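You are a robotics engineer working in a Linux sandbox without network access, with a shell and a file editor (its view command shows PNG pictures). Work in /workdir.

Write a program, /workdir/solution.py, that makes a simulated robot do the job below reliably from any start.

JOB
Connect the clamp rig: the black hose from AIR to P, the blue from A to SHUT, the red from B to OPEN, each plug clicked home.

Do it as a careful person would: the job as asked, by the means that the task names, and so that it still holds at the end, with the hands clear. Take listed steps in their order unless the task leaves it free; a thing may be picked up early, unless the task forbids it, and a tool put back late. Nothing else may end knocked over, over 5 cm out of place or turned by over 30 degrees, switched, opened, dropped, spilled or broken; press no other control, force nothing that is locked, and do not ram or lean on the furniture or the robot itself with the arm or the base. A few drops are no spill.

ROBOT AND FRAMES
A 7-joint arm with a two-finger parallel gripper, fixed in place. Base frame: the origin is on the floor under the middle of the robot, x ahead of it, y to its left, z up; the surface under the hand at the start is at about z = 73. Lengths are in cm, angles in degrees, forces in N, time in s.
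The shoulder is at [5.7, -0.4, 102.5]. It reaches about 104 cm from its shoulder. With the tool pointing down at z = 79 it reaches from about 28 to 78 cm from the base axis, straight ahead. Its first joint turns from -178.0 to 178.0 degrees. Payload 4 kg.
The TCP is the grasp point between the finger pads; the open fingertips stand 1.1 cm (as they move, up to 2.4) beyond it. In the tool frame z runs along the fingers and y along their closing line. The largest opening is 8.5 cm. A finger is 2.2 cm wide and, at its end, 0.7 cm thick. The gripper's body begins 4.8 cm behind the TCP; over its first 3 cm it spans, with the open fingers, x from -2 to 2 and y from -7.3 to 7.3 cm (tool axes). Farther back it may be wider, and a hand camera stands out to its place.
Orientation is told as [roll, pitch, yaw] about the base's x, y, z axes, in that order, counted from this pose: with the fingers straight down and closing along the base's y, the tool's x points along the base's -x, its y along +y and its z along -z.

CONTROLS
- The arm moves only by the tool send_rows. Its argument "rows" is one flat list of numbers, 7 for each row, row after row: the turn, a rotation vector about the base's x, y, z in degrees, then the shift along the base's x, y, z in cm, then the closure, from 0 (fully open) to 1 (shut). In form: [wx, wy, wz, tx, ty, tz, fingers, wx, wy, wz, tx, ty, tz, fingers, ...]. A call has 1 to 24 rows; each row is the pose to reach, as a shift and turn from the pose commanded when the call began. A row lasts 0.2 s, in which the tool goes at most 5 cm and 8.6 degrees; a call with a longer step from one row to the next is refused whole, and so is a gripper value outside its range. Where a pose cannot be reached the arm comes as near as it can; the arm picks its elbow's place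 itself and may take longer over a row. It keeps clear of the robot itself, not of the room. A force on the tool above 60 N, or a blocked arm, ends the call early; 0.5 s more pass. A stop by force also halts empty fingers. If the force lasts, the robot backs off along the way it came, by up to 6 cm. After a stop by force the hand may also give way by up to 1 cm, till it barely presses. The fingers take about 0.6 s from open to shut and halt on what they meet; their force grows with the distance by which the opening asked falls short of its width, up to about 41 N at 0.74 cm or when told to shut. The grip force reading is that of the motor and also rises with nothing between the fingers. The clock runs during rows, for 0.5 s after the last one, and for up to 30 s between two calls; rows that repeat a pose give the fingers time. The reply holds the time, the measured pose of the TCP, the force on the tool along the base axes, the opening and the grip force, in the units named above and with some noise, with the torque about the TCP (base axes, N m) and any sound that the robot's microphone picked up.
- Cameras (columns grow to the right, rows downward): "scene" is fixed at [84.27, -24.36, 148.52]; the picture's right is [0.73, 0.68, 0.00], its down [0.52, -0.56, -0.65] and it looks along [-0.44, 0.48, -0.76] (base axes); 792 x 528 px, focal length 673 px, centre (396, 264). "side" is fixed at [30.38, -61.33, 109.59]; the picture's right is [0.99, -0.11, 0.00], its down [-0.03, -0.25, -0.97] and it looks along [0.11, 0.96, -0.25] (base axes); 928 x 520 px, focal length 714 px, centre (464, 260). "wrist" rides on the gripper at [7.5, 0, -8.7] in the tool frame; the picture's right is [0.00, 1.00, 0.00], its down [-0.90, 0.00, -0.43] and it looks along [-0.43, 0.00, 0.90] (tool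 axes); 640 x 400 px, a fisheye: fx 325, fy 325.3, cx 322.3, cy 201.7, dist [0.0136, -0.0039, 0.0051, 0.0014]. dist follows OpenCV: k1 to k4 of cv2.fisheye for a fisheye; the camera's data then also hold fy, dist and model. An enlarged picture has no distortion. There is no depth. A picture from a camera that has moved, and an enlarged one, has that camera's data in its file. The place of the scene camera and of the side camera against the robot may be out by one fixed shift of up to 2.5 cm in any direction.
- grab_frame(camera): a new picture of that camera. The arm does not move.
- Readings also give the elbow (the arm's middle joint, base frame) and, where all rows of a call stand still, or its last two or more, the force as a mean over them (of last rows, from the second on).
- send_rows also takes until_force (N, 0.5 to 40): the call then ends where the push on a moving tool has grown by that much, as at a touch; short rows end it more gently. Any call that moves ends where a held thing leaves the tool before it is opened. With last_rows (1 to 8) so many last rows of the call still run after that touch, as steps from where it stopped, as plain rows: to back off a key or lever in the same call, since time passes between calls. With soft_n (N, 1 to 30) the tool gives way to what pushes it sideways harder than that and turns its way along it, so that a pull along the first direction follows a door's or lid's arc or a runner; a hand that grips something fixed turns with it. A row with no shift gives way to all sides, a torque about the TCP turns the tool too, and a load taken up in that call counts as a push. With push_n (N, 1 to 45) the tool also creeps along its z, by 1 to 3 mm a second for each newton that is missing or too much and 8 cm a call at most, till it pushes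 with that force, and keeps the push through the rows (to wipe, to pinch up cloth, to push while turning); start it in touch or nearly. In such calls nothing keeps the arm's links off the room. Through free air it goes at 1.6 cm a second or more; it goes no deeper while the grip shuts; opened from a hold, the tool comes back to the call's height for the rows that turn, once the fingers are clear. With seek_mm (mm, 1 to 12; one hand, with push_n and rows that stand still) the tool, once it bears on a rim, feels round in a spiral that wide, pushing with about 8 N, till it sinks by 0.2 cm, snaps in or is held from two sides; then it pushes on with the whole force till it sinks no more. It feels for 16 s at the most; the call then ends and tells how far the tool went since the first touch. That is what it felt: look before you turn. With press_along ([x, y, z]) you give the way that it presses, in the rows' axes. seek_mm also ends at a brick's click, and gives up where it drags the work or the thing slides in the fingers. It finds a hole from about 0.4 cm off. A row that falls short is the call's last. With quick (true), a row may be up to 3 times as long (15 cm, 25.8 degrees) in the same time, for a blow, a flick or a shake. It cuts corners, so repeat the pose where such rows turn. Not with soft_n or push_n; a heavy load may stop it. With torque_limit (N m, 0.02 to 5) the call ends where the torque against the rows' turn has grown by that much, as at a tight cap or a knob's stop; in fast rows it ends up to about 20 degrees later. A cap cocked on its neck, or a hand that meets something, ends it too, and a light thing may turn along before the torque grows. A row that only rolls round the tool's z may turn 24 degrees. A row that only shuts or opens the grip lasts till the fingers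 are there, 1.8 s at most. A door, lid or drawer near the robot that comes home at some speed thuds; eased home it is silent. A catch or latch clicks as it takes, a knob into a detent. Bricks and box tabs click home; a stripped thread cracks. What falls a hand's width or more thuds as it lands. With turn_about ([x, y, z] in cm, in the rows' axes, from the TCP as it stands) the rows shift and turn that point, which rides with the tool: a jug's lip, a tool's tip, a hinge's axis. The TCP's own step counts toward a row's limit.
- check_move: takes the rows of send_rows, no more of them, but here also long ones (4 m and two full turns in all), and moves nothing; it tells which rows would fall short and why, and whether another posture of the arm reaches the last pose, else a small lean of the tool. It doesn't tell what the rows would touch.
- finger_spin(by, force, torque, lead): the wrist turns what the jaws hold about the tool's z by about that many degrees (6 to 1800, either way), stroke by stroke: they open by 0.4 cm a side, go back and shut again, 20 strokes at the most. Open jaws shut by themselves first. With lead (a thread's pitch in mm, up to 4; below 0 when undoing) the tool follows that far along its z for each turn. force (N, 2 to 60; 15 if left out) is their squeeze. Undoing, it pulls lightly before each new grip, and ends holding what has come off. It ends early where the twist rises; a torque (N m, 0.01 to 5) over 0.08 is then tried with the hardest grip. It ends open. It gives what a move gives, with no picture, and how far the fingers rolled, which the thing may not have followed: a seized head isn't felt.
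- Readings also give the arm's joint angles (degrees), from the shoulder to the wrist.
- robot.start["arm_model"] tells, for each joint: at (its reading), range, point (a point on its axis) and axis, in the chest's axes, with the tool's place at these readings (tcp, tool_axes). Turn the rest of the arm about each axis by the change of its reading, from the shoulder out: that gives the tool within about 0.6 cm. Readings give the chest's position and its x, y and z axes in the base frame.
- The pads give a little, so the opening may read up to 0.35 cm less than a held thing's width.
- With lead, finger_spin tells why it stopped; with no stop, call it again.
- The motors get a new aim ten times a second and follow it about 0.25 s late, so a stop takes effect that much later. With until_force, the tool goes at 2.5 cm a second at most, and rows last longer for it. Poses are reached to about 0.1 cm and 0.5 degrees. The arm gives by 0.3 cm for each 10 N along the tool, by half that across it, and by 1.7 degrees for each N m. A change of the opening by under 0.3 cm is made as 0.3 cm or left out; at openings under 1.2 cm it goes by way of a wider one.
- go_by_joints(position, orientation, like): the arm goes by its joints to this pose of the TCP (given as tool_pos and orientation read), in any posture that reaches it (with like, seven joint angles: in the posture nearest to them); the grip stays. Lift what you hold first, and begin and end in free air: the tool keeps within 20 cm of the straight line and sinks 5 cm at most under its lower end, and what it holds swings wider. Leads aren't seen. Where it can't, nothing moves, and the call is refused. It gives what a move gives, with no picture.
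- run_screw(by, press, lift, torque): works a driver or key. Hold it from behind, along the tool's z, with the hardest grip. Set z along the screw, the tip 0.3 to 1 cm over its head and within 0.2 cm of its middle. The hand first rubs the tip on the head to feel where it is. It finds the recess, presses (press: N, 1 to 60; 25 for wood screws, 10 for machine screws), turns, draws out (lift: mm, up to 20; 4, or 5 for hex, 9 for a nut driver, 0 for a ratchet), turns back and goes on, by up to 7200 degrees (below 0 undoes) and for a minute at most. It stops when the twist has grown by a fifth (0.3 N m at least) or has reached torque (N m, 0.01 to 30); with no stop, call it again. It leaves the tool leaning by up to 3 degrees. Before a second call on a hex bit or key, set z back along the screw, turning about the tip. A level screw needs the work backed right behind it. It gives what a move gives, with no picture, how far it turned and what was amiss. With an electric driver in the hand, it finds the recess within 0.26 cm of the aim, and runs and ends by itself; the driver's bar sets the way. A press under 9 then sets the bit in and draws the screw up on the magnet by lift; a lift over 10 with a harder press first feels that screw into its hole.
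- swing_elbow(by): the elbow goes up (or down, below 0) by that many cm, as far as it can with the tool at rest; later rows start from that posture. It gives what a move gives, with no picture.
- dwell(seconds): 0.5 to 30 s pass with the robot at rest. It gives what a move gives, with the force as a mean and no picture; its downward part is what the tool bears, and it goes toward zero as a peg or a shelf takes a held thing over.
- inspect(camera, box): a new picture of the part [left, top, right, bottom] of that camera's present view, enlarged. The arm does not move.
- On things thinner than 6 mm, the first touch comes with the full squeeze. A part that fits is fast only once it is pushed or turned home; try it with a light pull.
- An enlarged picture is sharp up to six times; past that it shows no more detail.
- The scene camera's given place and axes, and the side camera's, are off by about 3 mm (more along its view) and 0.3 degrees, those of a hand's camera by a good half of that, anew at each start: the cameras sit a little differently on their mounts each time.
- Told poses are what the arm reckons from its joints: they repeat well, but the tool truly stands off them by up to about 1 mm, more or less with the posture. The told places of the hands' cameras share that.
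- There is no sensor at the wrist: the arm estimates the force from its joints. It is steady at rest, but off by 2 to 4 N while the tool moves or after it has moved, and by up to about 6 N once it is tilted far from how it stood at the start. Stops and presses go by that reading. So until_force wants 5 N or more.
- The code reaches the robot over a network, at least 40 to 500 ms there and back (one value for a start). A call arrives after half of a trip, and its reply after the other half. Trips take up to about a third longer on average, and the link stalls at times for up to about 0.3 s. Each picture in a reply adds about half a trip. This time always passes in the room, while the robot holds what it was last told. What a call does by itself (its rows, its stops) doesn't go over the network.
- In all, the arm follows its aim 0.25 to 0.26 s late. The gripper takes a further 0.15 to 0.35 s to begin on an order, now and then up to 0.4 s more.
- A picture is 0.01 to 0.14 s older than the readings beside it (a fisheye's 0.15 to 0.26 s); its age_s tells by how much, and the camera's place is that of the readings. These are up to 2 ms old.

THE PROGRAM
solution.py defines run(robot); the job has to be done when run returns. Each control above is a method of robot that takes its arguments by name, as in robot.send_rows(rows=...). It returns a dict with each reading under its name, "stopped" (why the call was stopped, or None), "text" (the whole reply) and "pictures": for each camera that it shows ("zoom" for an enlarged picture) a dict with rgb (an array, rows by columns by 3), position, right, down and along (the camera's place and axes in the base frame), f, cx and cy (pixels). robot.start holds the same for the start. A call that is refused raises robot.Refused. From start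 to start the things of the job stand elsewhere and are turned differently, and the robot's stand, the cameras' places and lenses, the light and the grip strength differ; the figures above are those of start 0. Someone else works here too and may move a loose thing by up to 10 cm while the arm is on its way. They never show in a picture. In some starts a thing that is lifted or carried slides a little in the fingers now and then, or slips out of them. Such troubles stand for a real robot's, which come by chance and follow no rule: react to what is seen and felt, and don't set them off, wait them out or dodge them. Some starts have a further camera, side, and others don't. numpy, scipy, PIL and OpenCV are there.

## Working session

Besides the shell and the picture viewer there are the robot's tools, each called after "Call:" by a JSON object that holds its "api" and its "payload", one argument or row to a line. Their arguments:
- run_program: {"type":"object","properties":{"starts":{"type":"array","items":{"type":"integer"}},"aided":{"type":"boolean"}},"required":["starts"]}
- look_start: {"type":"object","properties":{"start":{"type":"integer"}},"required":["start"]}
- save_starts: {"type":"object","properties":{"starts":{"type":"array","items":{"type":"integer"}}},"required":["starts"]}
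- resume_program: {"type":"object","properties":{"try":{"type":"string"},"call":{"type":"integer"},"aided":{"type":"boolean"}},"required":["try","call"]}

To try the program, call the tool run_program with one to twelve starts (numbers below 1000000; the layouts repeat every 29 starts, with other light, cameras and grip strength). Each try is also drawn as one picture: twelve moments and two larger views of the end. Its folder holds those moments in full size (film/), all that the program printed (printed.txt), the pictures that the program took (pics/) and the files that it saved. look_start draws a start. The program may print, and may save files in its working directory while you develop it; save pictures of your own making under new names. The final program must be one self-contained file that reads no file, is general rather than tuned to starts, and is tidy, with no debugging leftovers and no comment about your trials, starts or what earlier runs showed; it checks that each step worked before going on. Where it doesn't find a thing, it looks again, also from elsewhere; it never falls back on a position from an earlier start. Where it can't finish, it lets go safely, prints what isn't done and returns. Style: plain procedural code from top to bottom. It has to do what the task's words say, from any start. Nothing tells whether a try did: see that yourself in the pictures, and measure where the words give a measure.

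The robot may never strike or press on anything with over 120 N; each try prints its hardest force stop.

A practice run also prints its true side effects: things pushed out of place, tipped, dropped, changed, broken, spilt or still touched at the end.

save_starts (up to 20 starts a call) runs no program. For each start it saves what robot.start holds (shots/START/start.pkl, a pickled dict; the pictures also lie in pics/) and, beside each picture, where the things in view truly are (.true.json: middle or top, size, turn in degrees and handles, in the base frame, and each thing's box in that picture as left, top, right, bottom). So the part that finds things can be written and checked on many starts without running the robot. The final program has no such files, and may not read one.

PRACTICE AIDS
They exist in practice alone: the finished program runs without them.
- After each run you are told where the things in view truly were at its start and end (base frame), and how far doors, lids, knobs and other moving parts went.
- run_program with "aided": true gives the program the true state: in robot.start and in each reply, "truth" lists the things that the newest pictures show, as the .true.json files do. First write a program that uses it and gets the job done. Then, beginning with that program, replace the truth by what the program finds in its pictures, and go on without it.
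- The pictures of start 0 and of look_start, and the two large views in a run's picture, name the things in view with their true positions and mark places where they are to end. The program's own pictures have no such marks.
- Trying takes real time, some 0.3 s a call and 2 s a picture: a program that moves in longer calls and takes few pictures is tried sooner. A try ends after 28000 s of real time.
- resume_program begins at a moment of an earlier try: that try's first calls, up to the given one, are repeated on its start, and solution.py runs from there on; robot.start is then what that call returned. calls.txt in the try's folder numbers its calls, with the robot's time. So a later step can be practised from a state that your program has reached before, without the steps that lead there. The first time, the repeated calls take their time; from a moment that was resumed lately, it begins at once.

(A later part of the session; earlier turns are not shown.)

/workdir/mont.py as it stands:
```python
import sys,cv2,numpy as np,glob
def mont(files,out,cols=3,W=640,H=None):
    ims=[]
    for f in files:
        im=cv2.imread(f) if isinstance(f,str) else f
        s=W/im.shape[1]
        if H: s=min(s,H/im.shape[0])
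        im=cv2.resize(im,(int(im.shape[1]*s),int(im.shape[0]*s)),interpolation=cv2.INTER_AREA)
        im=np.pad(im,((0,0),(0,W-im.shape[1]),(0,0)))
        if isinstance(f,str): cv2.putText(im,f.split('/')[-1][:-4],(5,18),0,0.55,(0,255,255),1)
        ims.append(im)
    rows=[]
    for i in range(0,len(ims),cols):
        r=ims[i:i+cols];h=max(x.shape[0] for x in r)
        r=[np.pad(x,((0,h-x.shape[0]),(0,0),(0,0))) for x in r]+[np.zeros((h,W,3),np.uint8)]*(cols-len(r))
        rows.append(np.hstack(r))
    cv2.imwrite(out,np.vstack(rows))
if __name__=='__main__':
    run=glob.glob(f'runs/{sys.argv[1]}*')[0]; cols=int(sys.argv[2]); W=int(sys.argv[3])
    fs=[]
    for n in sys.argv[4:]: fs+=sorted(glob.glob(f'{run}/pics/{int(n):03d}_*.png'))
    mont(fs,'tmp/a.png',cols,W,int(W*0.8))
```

```bash
cd /workdir; cat runs/007*/printed.txt | cut -c1-220
```

```text
[0.17 0.58 0.  ] sank 0.31 [ 0.01  0.01 -0.31] [-0.1 -0.4  3.7] stopped in row 7: the force on the tool changed by as much as was asked; the commanded pose now lies on the row's line, as far along as the tool got None
[0.12 0.43 0.  ] sank 0.33 [ 0.02 -0.05 -0.33] [ 0.1 -0.2  2.1] stopped in row 9: the force on the tool changed by as much as was asked; the commanded pose now lies on the row's line, as far along as the tool got None
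[-0.12 -0.43 -0.  ] sank 0.33 [-0.05  0.06 -0.33] [-1.1 -0.3  1.2] stopped in row 9: the force on the tool changed by as much as was asked; the commanded pose now lies on the row's line, as far along as the tool got None
[ 0.43 -0.12  0.  ] sank 0.33 [ 0.04 -0.06 -0.33] [ 2.3 -0.2  0.5] stopped in row 9: the force on the tool changed by as much as was asked; the commanded pose now lies on the row's line, as far along as the tool got None
[-0.43  0.12 -0.  ] sank 0.31 [-0.03  0.01 -0.31] [ 0.  -1.6  2.7] stopped in row 8: the force on the tool changed by as much as was asked; the commanded pose now lies on the row's line, as far along as the tool got None
[ 0.34 -0.1   0.  ] sank 0.34 [ 0.04 -0.01 -0.34] [-0.8 -0.4 -1.3] stopped in row 10: the force on the tool changed by as much as was asked; the commanded pose now lies on the row's line, as far along as the tool got Non
[-0.34  0.1  -0.  ] sank 0.34 [-0.03  0.05 -0.34] [ 1.3 -1.3  1. ] stopped in row 9: the force on the tool changed by as much as was asked; the commanded pose now lies on the row's line, as far along as the tool got None
[0.1  0.34 0.  ] sank 0.33 [ 0.01  0.01 -0.33] [1.7 1.7 4.1] stopped in row 7: the force on the tool changed by as much as was asked; the commanded pose now lies on the row's line, as far along as the tool got None
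[-0.1  -0.34 -0.  ] sank 0.34 [ 0.01  0.01 -0.34] [-0.5  0.1  2.2] stopped in row 8: the force on the tool changed by as much as was asked; the commanded pose now lies on the row's line, as far along as the tool got None
[ 0.24 -0.07  0.  ] sank 0.91 [-0.1   0.07 -0.91] [-1.9  2.9  3.2] stopped in row 12: the force on the tool changed by as much as was asked; the commanded pose now lies on the row's line, as far along as the tool got Non
[-0.24  0.07 -0.  ] sank 0.89 [ 0.21 -0.05 -0.89] [ 2.5 -0.4  6.4] None None
[0.07 0.24 0.  ] sank 0.99 [-0.1  -0.16 -0.99] [-0.4  2.1  0.1] stopped in row 12: the force on the tool changed by as much as was asked; the commanded pose now lies on the row's line, as far along as the tool got None
[-0.07 -0.24 -0.  ] sank 0.92 [ 0.03  0.22 -0.92] [2.6 3.3 3.6] None None
[ 0.14 -0.04  0.  ] sank 0.7 [-0.09  0.02 -0.7 ] [-1.2  1.2  4.6] stopped in row 8: the force on the tool changed by as much as was asked; the commanded pose now lies on the row's line, as far along as the tool got None
[-0.14  0.04 -0.  ] sank 0.92 [ 0.1  -0.05 -0.92] [-0.8  1.8  2.4] stopped in row 12: the force on the tool changed by as much as was asked; the commanded pose now lies on the row's line, as far along as the tool got Non
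[ 0. -0.  0.] sank 0.92 [-0.01  0.   -0.92] [0.7 1.7 7. ] None None
    black plug [53.2, 8.2, 81.3] -139.0 1
0.6 t=99.0 p=[55.0, 7.72, 82.19] o=[0.3, -39.7, 163.6] F=[2.8, -0.3, 4.0] T=[0.18, 0.35, -0.24] w=1.36 ff=40.5 q=[ [2.64, -0.29, 3.8] None
0.7 t=100.2 p=[55.0, 7.71, 82.16] o=[0.3, -39.8, 163.7] F=[2.3, -0.1, 5.5] T=[0.16, 0.35, -0.24] w=1.36 ff=40.4 q= [2.33, -0.14, 5.25] None
0.8 t=101.3 p=[55.0, 7.71, 82.15] o=[0.3, -39.8, 163.7] F=[2.2, -0.1, 5.7] T=[0.17, 0.37, -0.24] w=1.36 ff=40.9 q= [2.15, -0.12, 5.66] None
0.9 t=102.5 p=[55.0, 7.73, 81.94] o=[0.3, -39.8, 163.7] F=[1.9, 2.3, 6.1] T=[-0.11, 0.17, -0.03] w=1.36 ff=40.8 q= [1.95, 2.27, 6.16] None
1.0 t=103.6 p=[55.0, 7.73, 81.92] o=[0.3, -39.8, 163.7] F=[1.7, 2.2, 7.3] T=[-0.13, 0.19, -0.03] w=1.36 ff=41.0 q= [1.69, 2.16, 7.22] None
1.1 t=104.8 p=[55.0, 7.71, 81.9] o=[0.3, -39.9, 163.7] F=[1.6, 2.1, 8.8] T=[-0.11, 0.21, -0.03] w=1.36 ff=40.8 q=[ [1.53, 2.1, 8.69] None
1.2 t=105.9 p=[55.0, 7.71, 81.86] o=[0.2, -39.9, 163.7] F=[1.3, 2.0, 10.5] T=[-0.12, 0.24, -0.03] w=1.36 ff=41.3 q [1.29, 1.98, 10.34] None
1.3 t=107.1 p=[55.0, 7.71, 81.85] o=[0.2, -39.9, 163.7] F=[1.2, 2.0, 10.9] T=[-0.12, 0.27, -0.02] w=1.36 ff=41.1 q [1.16, 1.98, 10.83] None
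1.4 t=108.2 p=[55.01, 7.74, 81.79] o=[0.2, -40.0, 163.7] F=[1.0, 1.9, 12.3] T=[-0.09, 0.28, -0.02] w=1.36 ff=40.7  [0.95, 1.91, 12.2] None
1.5 t=109.4 p=[55.02, 7.74, 81.75] o=[0.2, -40.0, 163.7] F=[0.6, 1.7, 14.3] T=[-0.11, 0.33, -0.05] w=1.36 ff=40.8  [0.59, 1.7, 14.22] None
1.6 t=110.5 p=[55.01, 7.73, 81.72] o=[0.2, -40.1, 163.7] F=[0.2, 1.6, 16.1] T=[-0.1, 0.36, -0.03] w=1.36 ff=40.4 q [0.26, 1.62, 15.69] None
1.7 t=111.7 p=[55.01, 7.73, 81.71] o=[0.2, -40.1, 163.8] F=[0.1, 1.6, 16.5] T=[-0.11, 0.38, -0.04] w=1.36 ff=40.8  [0.05, 1.61, 16.44] None
1.8 t=112.8 p=[55.02, 7.73, 81.67] o=[0.2, -40.2, 163.8] F=[-0.2, 1.6, 17.9] T=[-0.1, 0.4, -0.03] w=1.36 ff=41.1 q [-0.23, 1.57, 17.85] None
1.9 t=114.0 p=[54.99, 7.74, 81.3] o=[0.3, -40.0, 163.7] F=[-0.9, 1.3, 13.0] T=[0.01, 0.23, -0.08] w=1.36 ff=40.5 q [-0.71, 1.4, 12.95] snap
2.0 t=115.1 p=[54.99, 7.74, 81.3] o=[0.2, -40.0, 163.7] F=[-0.9, 1.1, 14.4] T=[0.01, 0.25, -0.09] w=1.36 ff=40.4 q [-0.91, 1.18, 14.37] None
    black plug [53.3, 8.3, 80.1] -139.0 1
up [55.06  7.71 81.01] t=116.3 p=[54.99, 7.74, 81.3] o=[0.3, -40.0, 163.7] F=[-0.6, 1.2, 12.7] T=[0.01, 0.22, -0.08] w=1.36 ff=40.5 q [-0.55, 1.25, 12.76] None
up [55.06  7.71 81.16] t=117.5 p=[54.98, 7.74, 81.3] o=[0.3, -39.9, 163.7] F=[-0.2, 1.4, 9.3] T=[0.02, 0.15, -0.08] w=1.36 ff=40.5 q= [-0.14, 1.43, 9.34] None
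up [55.06  7.71 81.31] t=118.7 p=[54.98, 7.74, 81.31] o=[0.3, -39.8, 163.7] F=[0.1, 1.5, 7.6] T=[0.01, 0.13, -0.07] w=1.36 ff=41.1 q= [0.08, 1.52, 7.62] None
up [55.06  7.71 81.46] t=119.8 p=[54.98, 7.75, 81.31] o=[0.3, -39.7, 163.6] F=[0.6, 2.3, 4.4] T=[0.01, 0.07, -0.1] w=1.36 ff=40.7 q=[ [0.6, 2.2, 4.47] None
up [55.06  7.71 81.61] t=121.0 p=[54.97, 7.75, 81.31] o=[0.3, -39.7, 163.6] F=[0.9, 2.4, 2.6] T=[0.0, 0.03, -0.09] w=1.36 ff=40.7 q=[ [0.93, 2.45, 2.67] None
up [55.06  7.71 81.76] t=122.1 p=[54.97, 7.75, 81.31] o=[0.3, -39.6, 163.6] F=[1.6, 2.7, -1.0] T=[0.01, -0.04, -0.12] w=1.36 ff=40.5  [1.6, 2.66, -0.94] None
up [55.06  7.71 81.91] t=123.2 p=[54.96, 7.75, 81.32] o=[0.3, -39.5, 163.5] F=[2.0, 2.8, -2.9] T=[-0.02, -0.09, -0.11] w=1.36 ff=41.1 [2.07, 2.79, -2.82] None
up [55.06  7.71 82.06] t=124.4 p=[54.96, 7.75, 81.32] o=[0.4, -39.4, 163.5] F=[3.0, 3.1, -6.6] T=[-0.02, -0.18, -0.12] w=1.36 ff=41.0 [2.92, 3.05, -6.44] None
up [55.06  7.71 82.21] t=125.6 p=[54.97, 7.75, 81.36] o=[0.4, -39.4, 163.5] F=[2.7, 3.3, -7.4] T=[-0.06, -0.26, -0.14] w=1.36 ff=40.7 [2.72, 3.29, -7.42] None
up [55.06  7.71 82.36] t=126.7 p=[54.97, 7.76, 81.53] o=[0.3, -39.3, 163.5] F=[3.2, 4.0, -7.2] T=[-0.09, -0.26, -0.12] w=1.36 ff=40.3 [3.22, 3.93, -7.27] None
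up [55.06  7.71 82.51] t=127.9 p=[54.98, 7.74, 81.69] o=[0.3, -39.3, 163.5] F=[3.7, 3.0, -7.3] T=[0.06, -0.14, -0.22] w=1.36 ff=41.0  [3.74, 2.96, -7.33] None
    black plug [53.2, 8.3, 80.4] -140.0 0
```

```bash
cd /workdir; cat > lib1.py <<'EOF'
import numpy as np, cv2, pickle
from scipy.spatial.transform import Rotation as Rot
R0 = np.diag([-1.0, 1.0, -1.0]); UP=np.array([0,0,1.0])
def pose_of(r):
    return np.array(r['tool_pos'],float), Rot.from_euler('xyz', r['orientation'], degrees=True).as_matrix() @ R0
def rotv(v): return Rot.from_rotvec(np.array(v,float), degrees=True).as_matrix()
def hd(a): return np.array([np.cos(np.radians(a)),np.sin(np.radians(a)),0])
S={}
def brief(r):
    return f"t={r['time_s']} p={r['tool_pos']} o={r['orientation']} F={r['force']} w={r['width']} q={r['joint angles']} stop={r['stopped']} {r.get('heard','')} {'SHORT' if 'out of reach' in r['text'] else ''}"
def go(ways,g=None,step=4.0,astep=7.5,hold=1,**kw):
    robot=S['r']; S['g']=S['g'] if g is None else g
    p,R=pose_of(S['last']); path=[(p,R)]
    for q,Q in ways:
        w=Rot.from_matrix(Q@R.T).as_rotvec(degrees=True)
        n=max(1,int(np.ceil(max(np.linalg.norm(q-p)/step,np.linalg.norm(w)/astep))))
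        path+=[(p+(q-p)*i/n,rotv(w*i/n)@R) for i in range(1,n+1)]
        p,R=q,Q
    path+=[path[-1]]*hold
    for k in range(0,len(path)-1,20):
        p,R=path[k]
        rows=[float(x) for q,Q in path[k+1:k+21] for x in [*Rot.from_matrix(Q@R.T).as_rotvec(degrees=True),*(q-p),S['g']]]
        r=S['last']=robot.send_rows(rows=rows,**kw)
        if r['stopped'] or 'out of reach' in r['text']: print('!!',r['text']); break
    return r
def twist(R):
    z=R[:,2]; ax=np.cross(z,-UP); n=np.linalg.norm(ax)
    V=(Rot.from_rotvec(ax/n*np.arctan2(n,-z[2])).as_matrix() if n>1e-6 else np.eye(3))@R
    return np.degrees(np.arctan2(V[1,1],V[0,1]))-90
def flat(y): return rotv([0,0,y])@R0
def unwrap(p,R):
    az=np.degrees(np.arctan2(p[1],p[0]-6)); return az-((az-twist(R))%360)
def via(p1,R1,z):
    p0,Q0=pose_of(S['last']); a=unwrap(p0,Q0); b=unwrap(p1,R1)
    A=np.array([p0[0],p0[1],z]);B=np.array([p1[0],p1[1],z]); n=int(abs(b-a)/60)+1
    return [(A+(B-A)*i/n,flat(a+(b-a)*i/n)) for i in range(n+1)]+[(B,R1)]
def frame(d,u,al):
    a=np.radians(al); z=np.cos(a)*d-np.sin(a)*u; x=np.sin(a)*d+np.cos(a)*u
    return np.stack([x,np.cross(z,x),z],1)
EOF
cat > body.py <<'EOF'
from geo import project
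EOF
cat > body.py <<'EOF'
def run(robot):
    S.update(r=robot,last=robot.start,g=0.0)
    C=np.array([51.2,-1.5,73]); Y=-106
    def W(p): return C+rotv([0,0,Y])@np.array(p)
    SOCK=dict(AIR=(-9.97,-.8,6),P=(-2.65,-5.1,6),A=(2.15,-5.1,6),B=(6.95,-5.1,6),SHUT=(-3.85,5.15,6.6),OPEN=(5.15,5.1,6.6))
    n=[0]
    def truth(r,col):
        T=[t for t in r['truth'] if t['name']==col+' plug']
        print('   TRUTH',r['time_s'],col,[(t['centre'],(rotv([0,0,-Y])@(t['centre']-C)).round(1).tolist(),t['yaw'],t['tilt']) for t in T]); return T
    def aim(P,size):
        p,R=pose_of(S['last']); q=R.T@(P-p)-[7.5,0,-8.7]
        q=np.array([[0,1,0],[-.903,0,-.43],[-.43,0,.903]])@q
        r=np.hypot(q[0],q[1]); th=np.arctan2(r,q[2]); u=322+325*th*q[0]/r; v=202+325*th*q[1]/r
        h=size*325/np.linalg.norm(q)/2
        box=[int(max(0,u-h)),int(max(0,v-h)),int(min(639,u+h)),int(min(399,v+h))]
        return robot.inspect(camera='wrist',box=box)
    def insert(col,name,R,G):
        top=W(SOCK[name])
        q=top+[0,0,2.5]-R@G
        r=go([(q+[0,0,8],R)],step=3,hold=2); aim(top,9); r=robot.inspect(camera='wrist',box=[262,215,382,345]);T=truth(r,col)
        p,Rm=pose_of(S['last']); t=min(T,key=lambda t:np.linalg.norm(t['centre']-p))
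        q=q+(top+[0,0,2.25+8]-t['centre']); print('corr',(top+[0,0,2.25+8]-t['centre']).round(2))
        r=go([(q+[0,0,1],R)],step=2,hold=2); r=robot.inspect(camera='wrist',box=[242,170,402,340]); truth(r,col)
        r=go([(q-[0,0,2.3],R)],step=0.2,hold=0,until_force=26); print(name,brief(r))
        r=robot.send_rows(rows=[0,0,0,0,0,0.5,1]+[0,0,0,0,0,0.5,0.62]*2); S['last']=r; S['g']=0.62
        p,Rm=pose_of(r); r=go([(p-Rm[:,2]*8,R),(p-Rm[:,2]*8+[0,0,12],R)]); print(brief(r))
        truth(robot.grab_frame(camera='side'),col)
    for col,c,dd,s1,l1,l2,s2,l3 in (('black',[49.4,18.9,73.7],-5,'AIR',200,200,'P',230),('blue',[40.2,29.9,73.7],182,'A',20,10,'SHUT',25),('red',[37.4,37.5,73.7],200,'B',0,0,'OPEN',10)):
        c=np.array(c); d=hd(dd); al=45
        R=frame(d,UP,al); G=np.array([-0.71,0,2.03]); p=c-0.25*d-R@G
        V=flat(twist(R))
        go(via(np.array([c[0],c[1],100]),V,102),g=0.0)
        for off in ((5,-12),(5,12),(12,0)):
            go([(np.array([c[0],c[1],98])+V@[off[0],off[1],0],V)],hold=2); truth(aim(c,16),col)
        r=go([(p+[0,0,12],R),(p+[0,0,2],R)],g=0.65); print(brief(r))
        r=go([(p,R)],step=0.5); print(brief(r))
        r=go([(p,R)],g=1.0); print(brief(r))
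        R2=frame(-UP,hd(Y+l1),al); top=W(SOCK[s1])
        r=go([(p+[0,0,20],R)]+via(top-R2@G,R2,112),step=3.5,astep=7); print(brief(r))
        truth(robot.grab_frame(camera='side'),col)
        insert(col,s1,R2,G)
        T=truth(robot.grab_frame(camera='scene'),col)
        c=top+hd(Y+l1+90)*6.5; c[2]=76
        V=flat(twist(frame(-UP,hd(Y+l2),30)))
        for off in ((8,-14),(8,14),(20,0)):
            go([(np.array([c[0],c[1],101])+V@[off[0],off[1],0],V)],hold=2,g=0.0); T=truth(aim(c,16),col)
        c=np.array(min(T,key=lambda t:t['centre'][2])['centre'])
        R=frame(-UP,hd(Y+l2),32); G=np.array([-0.2,0,1.6]); p=c+[0,0,0.4]-R@G
        r=go([(p-R[:,2]*8+[0,0,10],R),(p-R[:,2]*5,R)],g=0.62,hold=2); print(brief(r)); truth(aim(c,9),col)
        r=go([(p,R)],step=1); print(brief(r))
        r=go([(p,R)],g=1.0); print(brief(r)); truth(robot.inspect(camera='wrist',box=[262,215,382,345]),col)
        R2=frame(-UP,hd(Y+l3),32); top=W(SOCK[s2])
        r=go([(np.array([p[0],p[1],90]),R)],step=2.5); print(brief(r))
        insert(col,s2,R2,G)
        truth(robot.grab_frame(camera='scene'),col)
EOF
cat lib1.py body.py > solution.py
```

```text
(no output)
```

Call:
{"api": "run_program", "payload": {
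  "starts": [0],
  "aided": true
}}

```text
start 0: the program crashed; ended at 9 s after 4 calls; force stops 0; side effects: none; picture: runs/008_start0/film.png
truly, at the start (base frame, cm): black hose middle [39.2, 22.1, 73.5]; black plug middle [49.9, 23.2, 73.9], turned -83.0 degrees; black plug middle [49.4, 18.9, 73.7], turned -95.0 degrees; blue hose middle [50.7, 28.1, 73.5]; blue plug middle [40.3, 25.8, 73.9], turned 102.0 degrees; blue plug middle [40.2, 29.9, 73.7], turned 92.0 degrees; red hose middle [48.0, 38.9, 73.5]; red plug middle [38.8, 33.4, 73.9], turned 122.0 degrees; red plug middle [37.4, 37.5, 73.7], turned 110.0 degrees; clamp rig middle [51.2, -1.5, 76.6], turned -106.0 degrees
truly, at the end (base frame, cm): black hose middle [39.2, 22.1, 73.5]; black plug middle [49.9, 23.2, 73.9], turned -83.0 degrees; black plug middle [49.4, 18.9, 73.7], turned -95.0 degrees; blue hose middle [50.7, 28.1, 73.5]; blue plug middle [40.3, 25.8, 73.9], turned 102.0 degrees; blue plug middle [40.2, 29.9, 73.7], turned 92.0 degrees; red hose middle [48.0, 38.9, 73.5]; red plug middle [38.8, 33.4, 73.9], turned 122.0 degrees; red plug middle [37.4, 37.5, 73.7], turned 110.0 degrees; clamp rig middle [51.2, -1.5, 76.6], turned -106.0 degrees
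Traceback (most recent call last):
  File "solution.py", line 73, in run
    go([(np.array([c[0],c[1],98])+V@[off[0],off[1],0],V)],hold=2); truth(aim(c,16),col)
                                                                   ~~~~~^^^^^^^^^^^^^^^
  File "solution.py", line 48, in truth
    print('   TRUTH',r['time_s'],col,[(t['centre'],(rotv([0,0,-Y])@(t['centre']-C)).round(1).tolist(),t['yaw'],t['tilt']) for t in T]); return T
                     ~^^^^^^^^^^
KeyError: 'time_s'
```

```bash
cd /workdir; cat runs/008*/printed.txt | cut -c1-200 | grep -v "^t=.*stop=None  $" | head -120
```

```text
Traceback (most recent call last):
  File "solution.py", line 73, in run
    go([(np.array([c[0],c[1],98])+V@[off[0],off[1],0],V)],hold=2); truth(aim(c,16),col)
                                                                   ~~~~~^^^^^^^^^^^^^^^
  File "solution.py", line 48, in truth
    print('   TRUTH',r['time_s'],col,[(t['centre'],(rotv([0,0,-Y])@(t['centre']-C)).round(1).tolist(),t['yaw'],t['tilt']) for t in T]); return T
                     ~^^^^^^^^^^
KeyError: 'time_s'
```

```bash
cd /workdir; sed -i "s/r\['time_s'\],col,/S['last']['time_s'],col,/" body.py; cat lib1.py body.py > solution.py
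```

```text
(no output)
```

Call:
{"api": "run_program", "payload": {
  "starts": [0],
  "aided": true
}}

```text
start 0: the program crashed; ended at 176 s after 131 calls; force stops 0; side effects: cr black hose is still touched; cr blue hose is still touched; picture: runs/009_start0/film.png
truly, at the start (base frame, cm): black hose middle [39.2, 22.1, 73.5]; black plug middle [49.9, 23.2, 73.9], turned -83.0 degrees; black plug middle [49.4, 18.9, 73.7], turned -95.0 degrees; blue hose middle [50.7, 28.1, 73.5]; blue plug middle [40.3, 25.8, 73.9], turned 102.0 degrees; blue plug middle [40.2, 29.9, 73.7], turned 92.0 degrees; red hose middle [48.0, 38.9, 73.5]; red plug middle [38.8, 33.4, 73.9], turned 122.0 degrees; red plug middle [37.4, 37.5, 73.7], turned 110.0 degrees; clamp rig middle [51.2, -1.5, 76.6], turned -106.0 degrees
truly, at the end (base frame, cm): black hose middle [50.5, 8.1, 89.6]; black plug middle [48.7, 2.6, 79.6], turned -48.0 degrees; black plug middle [53.2, 8.3, 80.1], turned -30.0 degrees; blue hose middle [47.9, 7.3, 86.9]; blue plug middle [49.9, 5.3, 76.0], turned -148.0 degrees; blue plug middle [45.8, -1.8, 80.1], turned 151.0 degrees; red hose middle [59.3, 11.1, 76.3]; red plug middle [49.3, 14.6, 73.8], turned 89.0 degrees; red plug middle [49.1, 10.1, 76.5], turned 111.0 degrees; clamp rig middle [51.2, -1.5, 76.6], turned -106.0 degrees
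.0, 0.0, 1.0]]
t=174.1 p=[46.69, 8.62, 89.73] o=[1.0, -30.9, 71.6] F=[0.5, 0.0, 1.4] w=0.16 q=[-32.0, 108.6, -145.8, 116.5, 85.8, 116.7, 175.5] stop=None  SHORT
   TRUTH 174.1 red [([49.3, 14.6, 73.8], [-15.0, -6.3, 0.8], 89.0, 85), ([49.1, 10.1, 76.5], [-10.6, -5.2, 3.5], 111.0, 71)]
!! time_s: 175.1
tool_pos: [47.87, 10.95, 89.45]
orientation: [1.0, -31.9, 72.0]
force: [-0.9, -7.6, -6.4]
torque: [0.09, 0.06, 0.07]
width: 0.4
finger_force: 39.0
joint angles: [-27.9, 110.0, -146.9, 115.3, 89.4, 117.2, 175.9]
elbow: [40.28, -20.08, 88.51]
out of reach, approached as far as the arm can: row 2 (row 2: joint 6, 7 at its end (1 is at the shoulder); short by 0.7 cm and 1.0 degrees)
joints allow a turn about the tool's z of: [350.0, 0.0]
chest position: [-0.0, -0.03, 102.48]
chest axes: [[1.0, 0.0, -0.0001], [0.0, 1.0, 0.0002], [0.0001, -0.0002, 1.0]]
t=175.1 p=[47.87, 10.95, 89.45] o=[1.0, -31.9, 72.0] F=[-0.9, -7.6, -6.4] w=0.4 q=[-27.9, 110.0, -146.9, 115.3, 89.4, 117.2, 175.9] stop=None  SHORT
!! time_s: 175.8
tool_pos: [47.88, 10.96, 89.46]
orientation: [1.1, -31.9, 72.0]
force: [-0.8, -7.3, -6.2]
torque: [0.07, 0.07, 0.07]
width: 0.4
finger_force: 38.7
joint angles: [-27.9, 110.0, -147.0, 115.3, 89.4, 117.2, 175.9]
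elbow: [40.3, -20.11, 88.4]
out of reach, approached as far as the arm can: row 1 (row 1: joint 6, 7 at its end (1 is at the shoulder); short by 2.6 cm and 1.0 degrees)
joints allow a turn about the tool's z of: [350.0, 0.0]
chest position: [-0.0, -0.03, 102.48]
chest axes: [[1.0, 0.0, -0.0001], [0.0, 1.0, 0.0002], [0.0001, -0.0002, 1.0]]
Traceback (most recent call last):
  File "solution.py", line 93, in run
    insert(col,s2,R2,G)
    ~~~~~~^^^^^^^^^^^^^
  File "solution.py", line 59, in insert
    r=go([(q+[0,0,8],R)],step=3,hold=2); aim(top,9); r=robot.inspect(camera='wrist',box=[262,215,382,345]);T=truth(r,col)
                                         ~~~^^^^^^^
  File "solution.py", line 55, in aim
    return robot.inspect(camera='wrist',box=box)
           ~~~~~~~~~~~~~^^^^^^^^^^^^^^^^^^^^^^^^
Refused: -61 is not a number from 0 to 400
```

```bash
cd /workdir; cat runs/009*/printed.txt | cut -c1-200 | grep -v "^t=.*stop=None  $" | head -120
```

```text
   TRUTH 9.1 black [([49.9, 23.2, 73.9], [-23.4, -8.1, 0.9], -83.0, 98), ([49.4, 18.9, 73.7], [-19.1, -7.4, 0.7], -95.0, 90)]
   TRUTH 11.5 black [([49.9, 23.2, 73.9], [-23.4, -8.1, 0.9], -83.0, 98), ([49.4, 18.9, 73.7], [-19.1, -7.4, 0.7], -95.0, 90)]
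   TRUTH 13.4 black [([49.9, 23.2, 73.9], [-23.4, -8.1, 0.9], -83.0, 98), ([49.4, 18.9, 73.7], [-19.1, -7.4, 0.7], -95.0, 90)]
   TRUTH 29.2 black [([44.8, 7.7, 99.0], [-7.1, -8.7, 26.0], -35.0, 13), ([53.2, 8.3, 110.7], [-10.0, -0.8, 37.7], -29.0, 1)]
   TRUTH 31.8 black [([45.9, 5.9, 77.9], [-5.7, -7.1, 4.9], -31.0, 10), ([53.1, 8.3, 89.2], [-9.9, -0.9, 16.2], -29.0, 1)]
corr [0.08 0.   0.05]
   TRUTH 33.8 black [([46.7, 6.0, 76.4], [-6.0, -6.4, 3.4], -31.0, 13), ([53.3, 8.3, 82.3], [-10.0, -0.7, 9.3], -29.0, 1)]
AIR t=37.8 p=[53.11, 10.23, 81.23] o=[0.0, -45.9, -86.3] F=[-2.4, 1.2, 20.7] w=1.36 q=[40.8, 56.1, 10.1, 82.0, 32.2, 71.1, 41.8] stop=None snap 
   TRUTH 41.1 black [([46.9, 6.1, 76.4], [-6.1, -6.2, 3.4], -31.0, 13), ([53.2, 8.3, 80.0], [-10.0, -0.8, 7.0], -30.0, 0)]
   TRUTH 41.1 black [([46.9, 6.1, 76.4], [-6.1, -6.2, 3.4], -31.0, 13), ([53.2, 8.3, 80.0], [-10.0, -0.8, 7.0], -30.0, 0)]
   TRUTH 43.4 black [([46.9, 6.1, 76.4], [-6.1, -6.2, 3.4], -31.0, 13), ([53.2, 8.3, 80.0], [-10.0, -0.8, 7.0], -30.0, 0)]
   TRUTH 45.8 black [([46.9, 6.1, 76.4], [-6.1, -6.2, 3.4], -31.0, 13), ([53.2, 8.3, 80.0], [-10.0, -0.8, 7.0], -30.0, 0)]
   TRUTH 47.9 black [([46.9, 6.1, 76.4], [-6.1, -6.2, 3.4], -31.0, 13), ([53.2, 8.3, 80.0], [-10.0, -0.8, 7.0], -30.0, 0)]
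   TRUTH 50.7 black [([46.9, 6.1, 76.4], [-6.1, -6.2, 3.4], -31.0, 13), ([53.2, 8.3, 80.0], [-10.0, -0.8, 7.0], -30.0, 0)]
   TRUTH 54.0 black [([46.6, 6.1, 76.4], [-6.0, -6.5, 3.4], -32.0, 12), ([53.2, 8.3, 80.0], [-10.0, -0.8, 7.0], -30.0, 0)]
   TRUTH 57.6 black [([47.1, 2.4, 89.0], [-2.6, -5.0, 16.0], -1.0, 12), ([53.2, 8.3, 80.0], [-10.0, -0.8, 7.0], -30.0, 0)]
corr [-0.07  0.05  0.25]
   TRUTH 59.5 black [([47.0, 2.5, 82.2], [-2.7, -5.1, 9.2], -1.0, 12), ([53.2, 8.3, 80.0], [-10.0, -0.8, 7.0], -30.0, 0)]
!! time_s: 62.6
tool_pos: [46.41, 3.41, 82.94]
orientation: [0.0, -32.6, -56.2]
force: [-0.1, -1.4, -0.3]
torque: [0.3, -0.02, 0.21]
width: 1.36
finger_force: 41.5
joint angles: [42.5, 33.6, 18.6, 123.7, 50.0, 29.4, 51.4]
elbow: [23.7, 15.41, 137.39]
joints allow a turn about the tool's z of: [340.0, -140.0]
chest position: [-0.01, -0.01, 102.48]
chest axes: [[1.0, 0.0, 0.0], [0.0, 1.0, 0.0], [0.0, 0.0, 1.0]]
stopped in row 12: the force on the tool changed by as much as was asked; the commanded pose now lies on the row's line, as far along as the tool got
P t=62.6 p=[46.41, 3.41, 82.94] o=[0.0, -32.6, -56.2] F=[-0.1, -1.4, -0.3] w=1.36 q=[42.5, 33.6, 18.6, 123.7, 50.0, 29.4, 51.4] stop=stopped in row 12: the force on the tool changed by as much as was 
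   TRUTH 66.1 black [([47.1, 2.6, 81.1], [-2.8, -5.1, 8.1], -28.0, 22), ([53.2, 8.3, 80.0], [-10.0, -0.8, 7.0], -30.0, 0)]
   TRUTH 66.1 black [([47.1, 2.6, 81.1], [-2.8, -5.1, 8.1], -28.0, 22), ([53.2, 8.3, 80.0], [-10.0, -0.8, 7.0], -30.0, 0)]
   TRUTH 71.6 blue [([40.3, 25.8, 73.9], [-23.2, -18.0, 0.9], 102.0, 99), ([40.2, 29.9, 73.7], [-27.2, -19.2, 0.7], 92.0, 90)]
   TRUTH 73.9 blue [([40.3, 25.8, 73.9], [-23.2, -18.0, 0.9], 102.0, 99), ([40.2, 29.9, 73.7], [-27.2, -19.2, 0.7], 92.0, 90)]
   TRUTH 75.7 blue [([40.3, 25.8, 73.9], [-23.2, -18.0, 0.9], 102.0, 99), ([40.2, 29.9, 73.7], [-27.2, -19.2, 0.7], 92.0, 90)]
   TRUTH 96.1 blue [([52.5, -2.3, 98.9], [0.4, 1.5, 25.9], 146.0, 17), ([45.7, -2.0, 111.0], [2.0, -5.1, 38.0], 148.0, 1)]
   TRUTH 98.8 blue [([51.7, 1.0, 77.5], [-2.5, -0.2, 4.5], 154.0, 12), ([45.7, -2.0, 89.3], [2.0, -5.1, 16.3], 148.0, 1)]
corr [ 0.   -0.16 -0.05]
   TRUTH 100.7 blue [([51.3, 0.4, 76.4], [-1.9, -0.4, 3.4], 153.0, 16), ([45.6, -2.1, 82.4], [2.1, -5.2, 9.4], 148.0, 1)]
A t=104.7 p=[45.9, -4.26, 81.05] o=[-0.6, -45.8, 94.4] F=[-2.4, -0.2, 23.1] w=1.36 q=[-15.3, 53.0, 27.8, 98.5, -53.3, 81.9, -13.3] stop=None snap 
   TRUTH 108.2 blue [([51.2, 0.4, 76.4], [-1.8, -0.5, 3.4], 153.0, 15), ([45.8, -2.1, 80.0], [2.1, -5.0, 7.0], 148.0, 0)]
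   TRUTH 108.2 blue [([51.2, 0.4, 76.4], [-1.8, -0.5, 3.4], 153.0, 15), ([45.8, -2.1, 80.0], [2.1, -5.0, 7.0], 148.0, 0)]
   TRUTH 110.7 blue [([51.2, 0.4, 76.4], [-1.8, -0.5, 3.4], 153.0, 15), ([45.8, -2.1, 80.0], [2.1, -5.0, 7.0], 148.0, 0)]
   TRUTH 113.2 blue [([51.2, 0.4, 76.4], [-1.8, -0.5, 3.4], 153.0, 15), ([45.8, -2.1, 80.0], [2.1, -5.0, 7.0], 148.0, 0)]
   TRUTH 115.3 blue [([51.2, 0.4, 76.4], [-1.8, -0.5, 3.4], 153.0, 15), ([45.8, -2.1, 80.0], [2.1, -5.0, 7.0], 148.0, 0)]
   TRUTH 118.1 blue [([51.2, 0.4, 76.4], [-1.8, -0.5, 3.4], 153.0, 15), ([45.8, -2.1, 80.0], [2.1, -5.0, 7.0], 148.0, 0)]
   TRUTH 121.1 blue [([51.4, 1.0, 76.1], [-2.5, -0.5, 3.1], 160.0, 33), ([45.6, -1.9, 80.1], [1.9, -5.3, 7.1], 149.0, 9)]
   TRUTH 124.5 blue [([57.2, 1.4, 89.5], [-4.4, 5.0, 16.5], 174.0, 33), ([45.7, -2.1, 80.1], [2.1, -5.1, 7.1], 150.0, 3)]
corr [ 0.01 -0.62  0.35]
   TRUTH 126.5 blue [([57.1, 0.8, 82.8], [-3.8, 5.0, 9.8], 174.0, 33), ([45.7, -2.1, 80.1], [2.1, -5.1, 7.1], 150.0, 2)]
SHUT t=130.6 p=[57.54, -0.76, 82.5] o=[-0.5, -32.5, 99.2] F=[-1.2, 2.1, 20.5] w=1.4 q=[-1.0, 53.9, 31.4, 80.2, -52.2, 80.8, -32.5] stop=None  
   TRUTH 133.9 blue [([57.0, 0.5, 80.8], [-3.5, 5.0, 7.8], 166.0, 44), ([45.8, -2.1, 80.2], [2.1, -5.0, 7.2], 150.0, 2)]
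   TRUTH 133.9 blue [([57.0, 0.5, 80.8], [-3.5, 5.0, 7.8], 166.0, 44), ([45.8, -2.1, 80.2], [2.1, -5.0, 7.2], 150.0, 2)]
   TRUTH 146.9 red [([38.8, 33.4, 73.9], [-30.1, -21.5, 0.9], 122.0, 98), ([37.4, 37.5, 73.7], [-33.7, -24.0, 0.7], 110.0, 90)]
   TRUTH 149.4 red [([38.8, 33.4, 73.9], [-30.1, -21.5, 0.9], 122.0, 98), ([37.4, 37.5, 73.7], [-33.7, -24.0, 0.7], 110.0, 90)]
   TRUTH 151.2 red [([38.8, 33.4, 73.9], [-30.1, -21.5, 0.9], 122.0, 98), ([37.4, 37.5, 73.7], [-33.7, -24.0, 0.7], 110.0, 90)]
!! time_s: 158.4
tool_pos: [38.53, 37.85, 89.29]
orientation: [-0.2, 44.7, 19.3]
force: [1.3, 0.6, 0.5]
torque: [-0.02, 0.09, -0.13]
width: 1.4
finger_force: 41.4
joint angles: [35.5, 69.3, -19.5, 34.3, -2.5, 117.8, 149.6]
elbow: [38.29, 22.29, 117.49]
out of reach, approached as far as the arm can: row 5 (row 5: joint 6 at its end (1 is at the shoulder); short by 3.1 cm and 0.0 degrees)
joints allow a turn about the tool's z of: [330.0, -30.0]
chest position: [-0.01, -0.01, 102.48]
chest axes: [[1.0, 0.0, 0.0], [0.0, 1.0, 0.0], [0.0, 0.0, 1.0]]
t=158.4 p=[38.53, 37.85, 89.29] o=[-0.2, 44.7, 19.3] F=[1.3, 0.6, 0.5] w=1.4 q=[35.5, 69.3, -19.5, 34.3, -2.5, 117.8, 149.6] stop=None  SHORT
   TRUTH 158.4 red [([38.9, 33.0, 74.0], [-29.8, -21.3, 1.0], 121.0, 73), ([37.4, 37.5, 87.3], [-33.7, -24.0, 14.3], 108.0, 90)]
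!! time_s: 162.4
tool_pos: [42.84, -0.62, 90.22]
orientation: [7.0, -30.3, 62.1]
force: [-0.3, 1.1, 1.7]
torque: [-0.29, 0.09, -0.07]
width: 1.4
finger_force: 40.4
joint angles: [-47.2, 108.1, -146.6, 116.5, 75.0, 117.5, 175.2]
elbow: [32.01, -30.59, 89.71]
out of reach, approached as far as the arm can: row 14 (row 14: joint 6, 7 at its end (1 is at the shoulder); short by 2.3 cm and 5.0 degrees)
joints allow a turn about the tool's z of: [360.0, 0.0]
chest position: [-0.01, -0.01, 102.48]
chest axes: [[1.0, 0.0, 0.0], [0.0, 1.0, 0.0], [0.0, 0.0, 1.0]]
   TRUTH 162.4 red [([51.5, 12.5, 75.4], [-13.5, -3.6, 2.4], 158.0, 10), ([43.3, 1.0, 88.6], [-0.2, -8.3, 15.6], 120.0, 17)]
corr [ 1.08 -7.78  0.65]
!! time_s: 163.3
tool_pos: [42.85, -0.59, 90.2]
orientation: [7.1, -30.1, 62.2]
force: [-0.3, 1.1, 1.6]
torque: [-0.28, 0.09, -0.08]
width: 1.4
finger_force: 40.9
joint angles: [-47.1, 108.1, -146.5, 116.4, 75.0, 117.5, 175.2]
elbow: [32.0, -30.63, 89.8]
out of reach, approached as far as the arm can: row 1 (row 1: joint 6, 7 at its end (1 is at the shoulder); short by 1.8 cm and 2.0 degrees)
joints allow a turn about the tool's z of: [360.0, 0.0]
chest position: [-0.01, -0.01, 102.48]
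chest axes: [[1.0, 0.0, 0.0], [0.0, 1.0, 0.0], [0.0, 0.0, 1.0]]
   TRUTH 163.3 red [([51.5, 12.5, 75.4], [-13.5, -3.6, 2.4], 157.0, 10), ([43.3, 1.0, 88.6], [-0.2, -8.3, 15.6], 120.0, 17)]
!! time_s: 164.6
tool_pos: [42.67, -0.76, 90.05]
orientation: [6.9, -30.6, 61.8]
force: [0.0, 0.4, -0.3]
torque: [-0.02, 0.07, -0.05]
width: 1.4
finger_force: 40.6
joint angles: [-47.7, 108.5, -146.7, 117.0, 75.1, 117.3, 175.1]
elbow: [31.69, -30.68, 89.51]
out of reach, approached as far as the arm can: row 3 (row 3: joint 6, 7 at its end (1 is at the shoulder); short by 0.4 cm and 1.0 degrees)
joints allow a turn about the tool's z of: [360.0, 0.0]
chest position: [-0.01, -0.01, 102.48]
chest axes: [[1.0, 0.0, 0.0], [0.0, 1.0, 0.0], [0.0, 0.0, 1.0]]
B t=164.6 p=[42.67, -0.76, 90.05] o=[6.9, -30.6, 61.8] F=[0.0, 0.4, -0.3] w=1.4 q=[-47.7, 108.5, -146.7, 117.0, 75.1, 117.3, 175.1] stop=None  SHORT
!! time_s: 166.7
tool_pos: [42.55, -0.92, 90.94]
orientation: [6.7, -31.0, 62.4]
force: [0.8, 2.2, 0.2]
```

View /workdir/runs/009_start0/film.png

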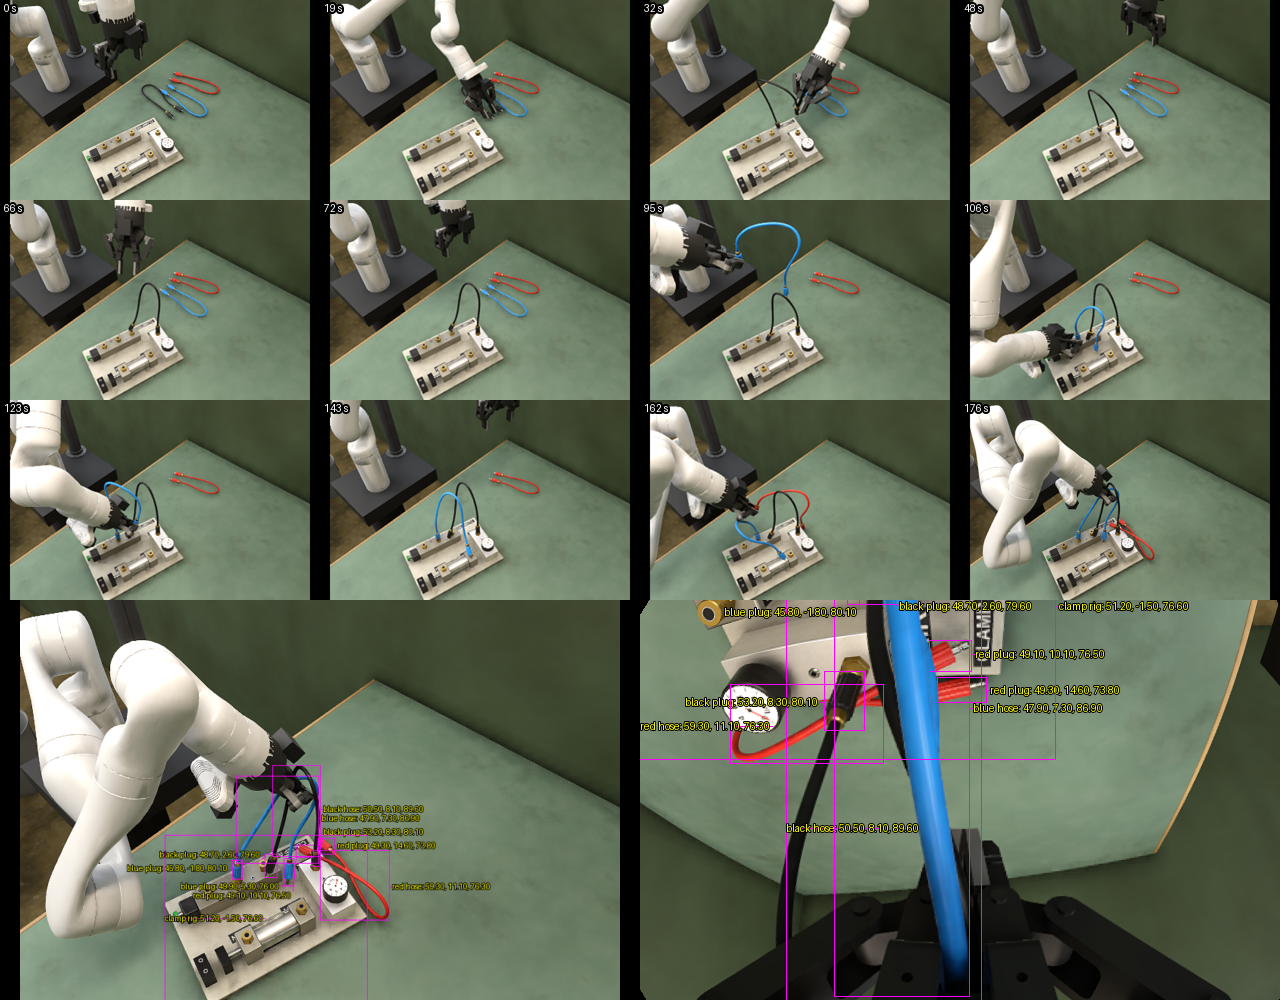

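```bash
cd /workdir; ls runs/009_start0/pics/*.png | xargs -n1 basename | tr '\n' ' '
```

```text
000_scene.png 000_side.png 000_wrist.png 005_zoom.png 007_zoom.png 010_zoom.png 018_side.png 021_zoom.png 022_zoom.png 024_zoom.png 029_side.png 030_scene.png 032_zoom.png 034_zoom.png 037_zoom.png 039_zoom.png 043_zoom.png 046_zoom.png 047_zoom.png 050_zoom.png 055_side.png 056_scene.png 060_zoom.png 062_zoom.png 064_zoom.png 075_side.png 077_zoom.png 078_zoom.png 081_zoom.png 086_side.png 087_scene.png 089_zoom.png 091_zoom.png 094_zoom.png 096_zoom.png 099_zoom.png 103_zoom.png 104_zoom.png 106_zoom.png 111_side.png 112_scene.png 118_zoom.png 120_zoom.png 123_zoom.png 128_side.png 131_zoom.png 132_zoom.png 134_zoom.png 138_side.png 139_scene.png 141_zoom.png 143_zoom.png 145_zoom.png 147_zoom.png 150_zoom.png 
```

```bash
cd /workdir; python3 mont.py 009 5 400 5 7 10 21 22 24 32 34 37 39 43 46 47 50 77 78 81 89 91 94 96 99 103 104 106
```

```text
(no output)
```

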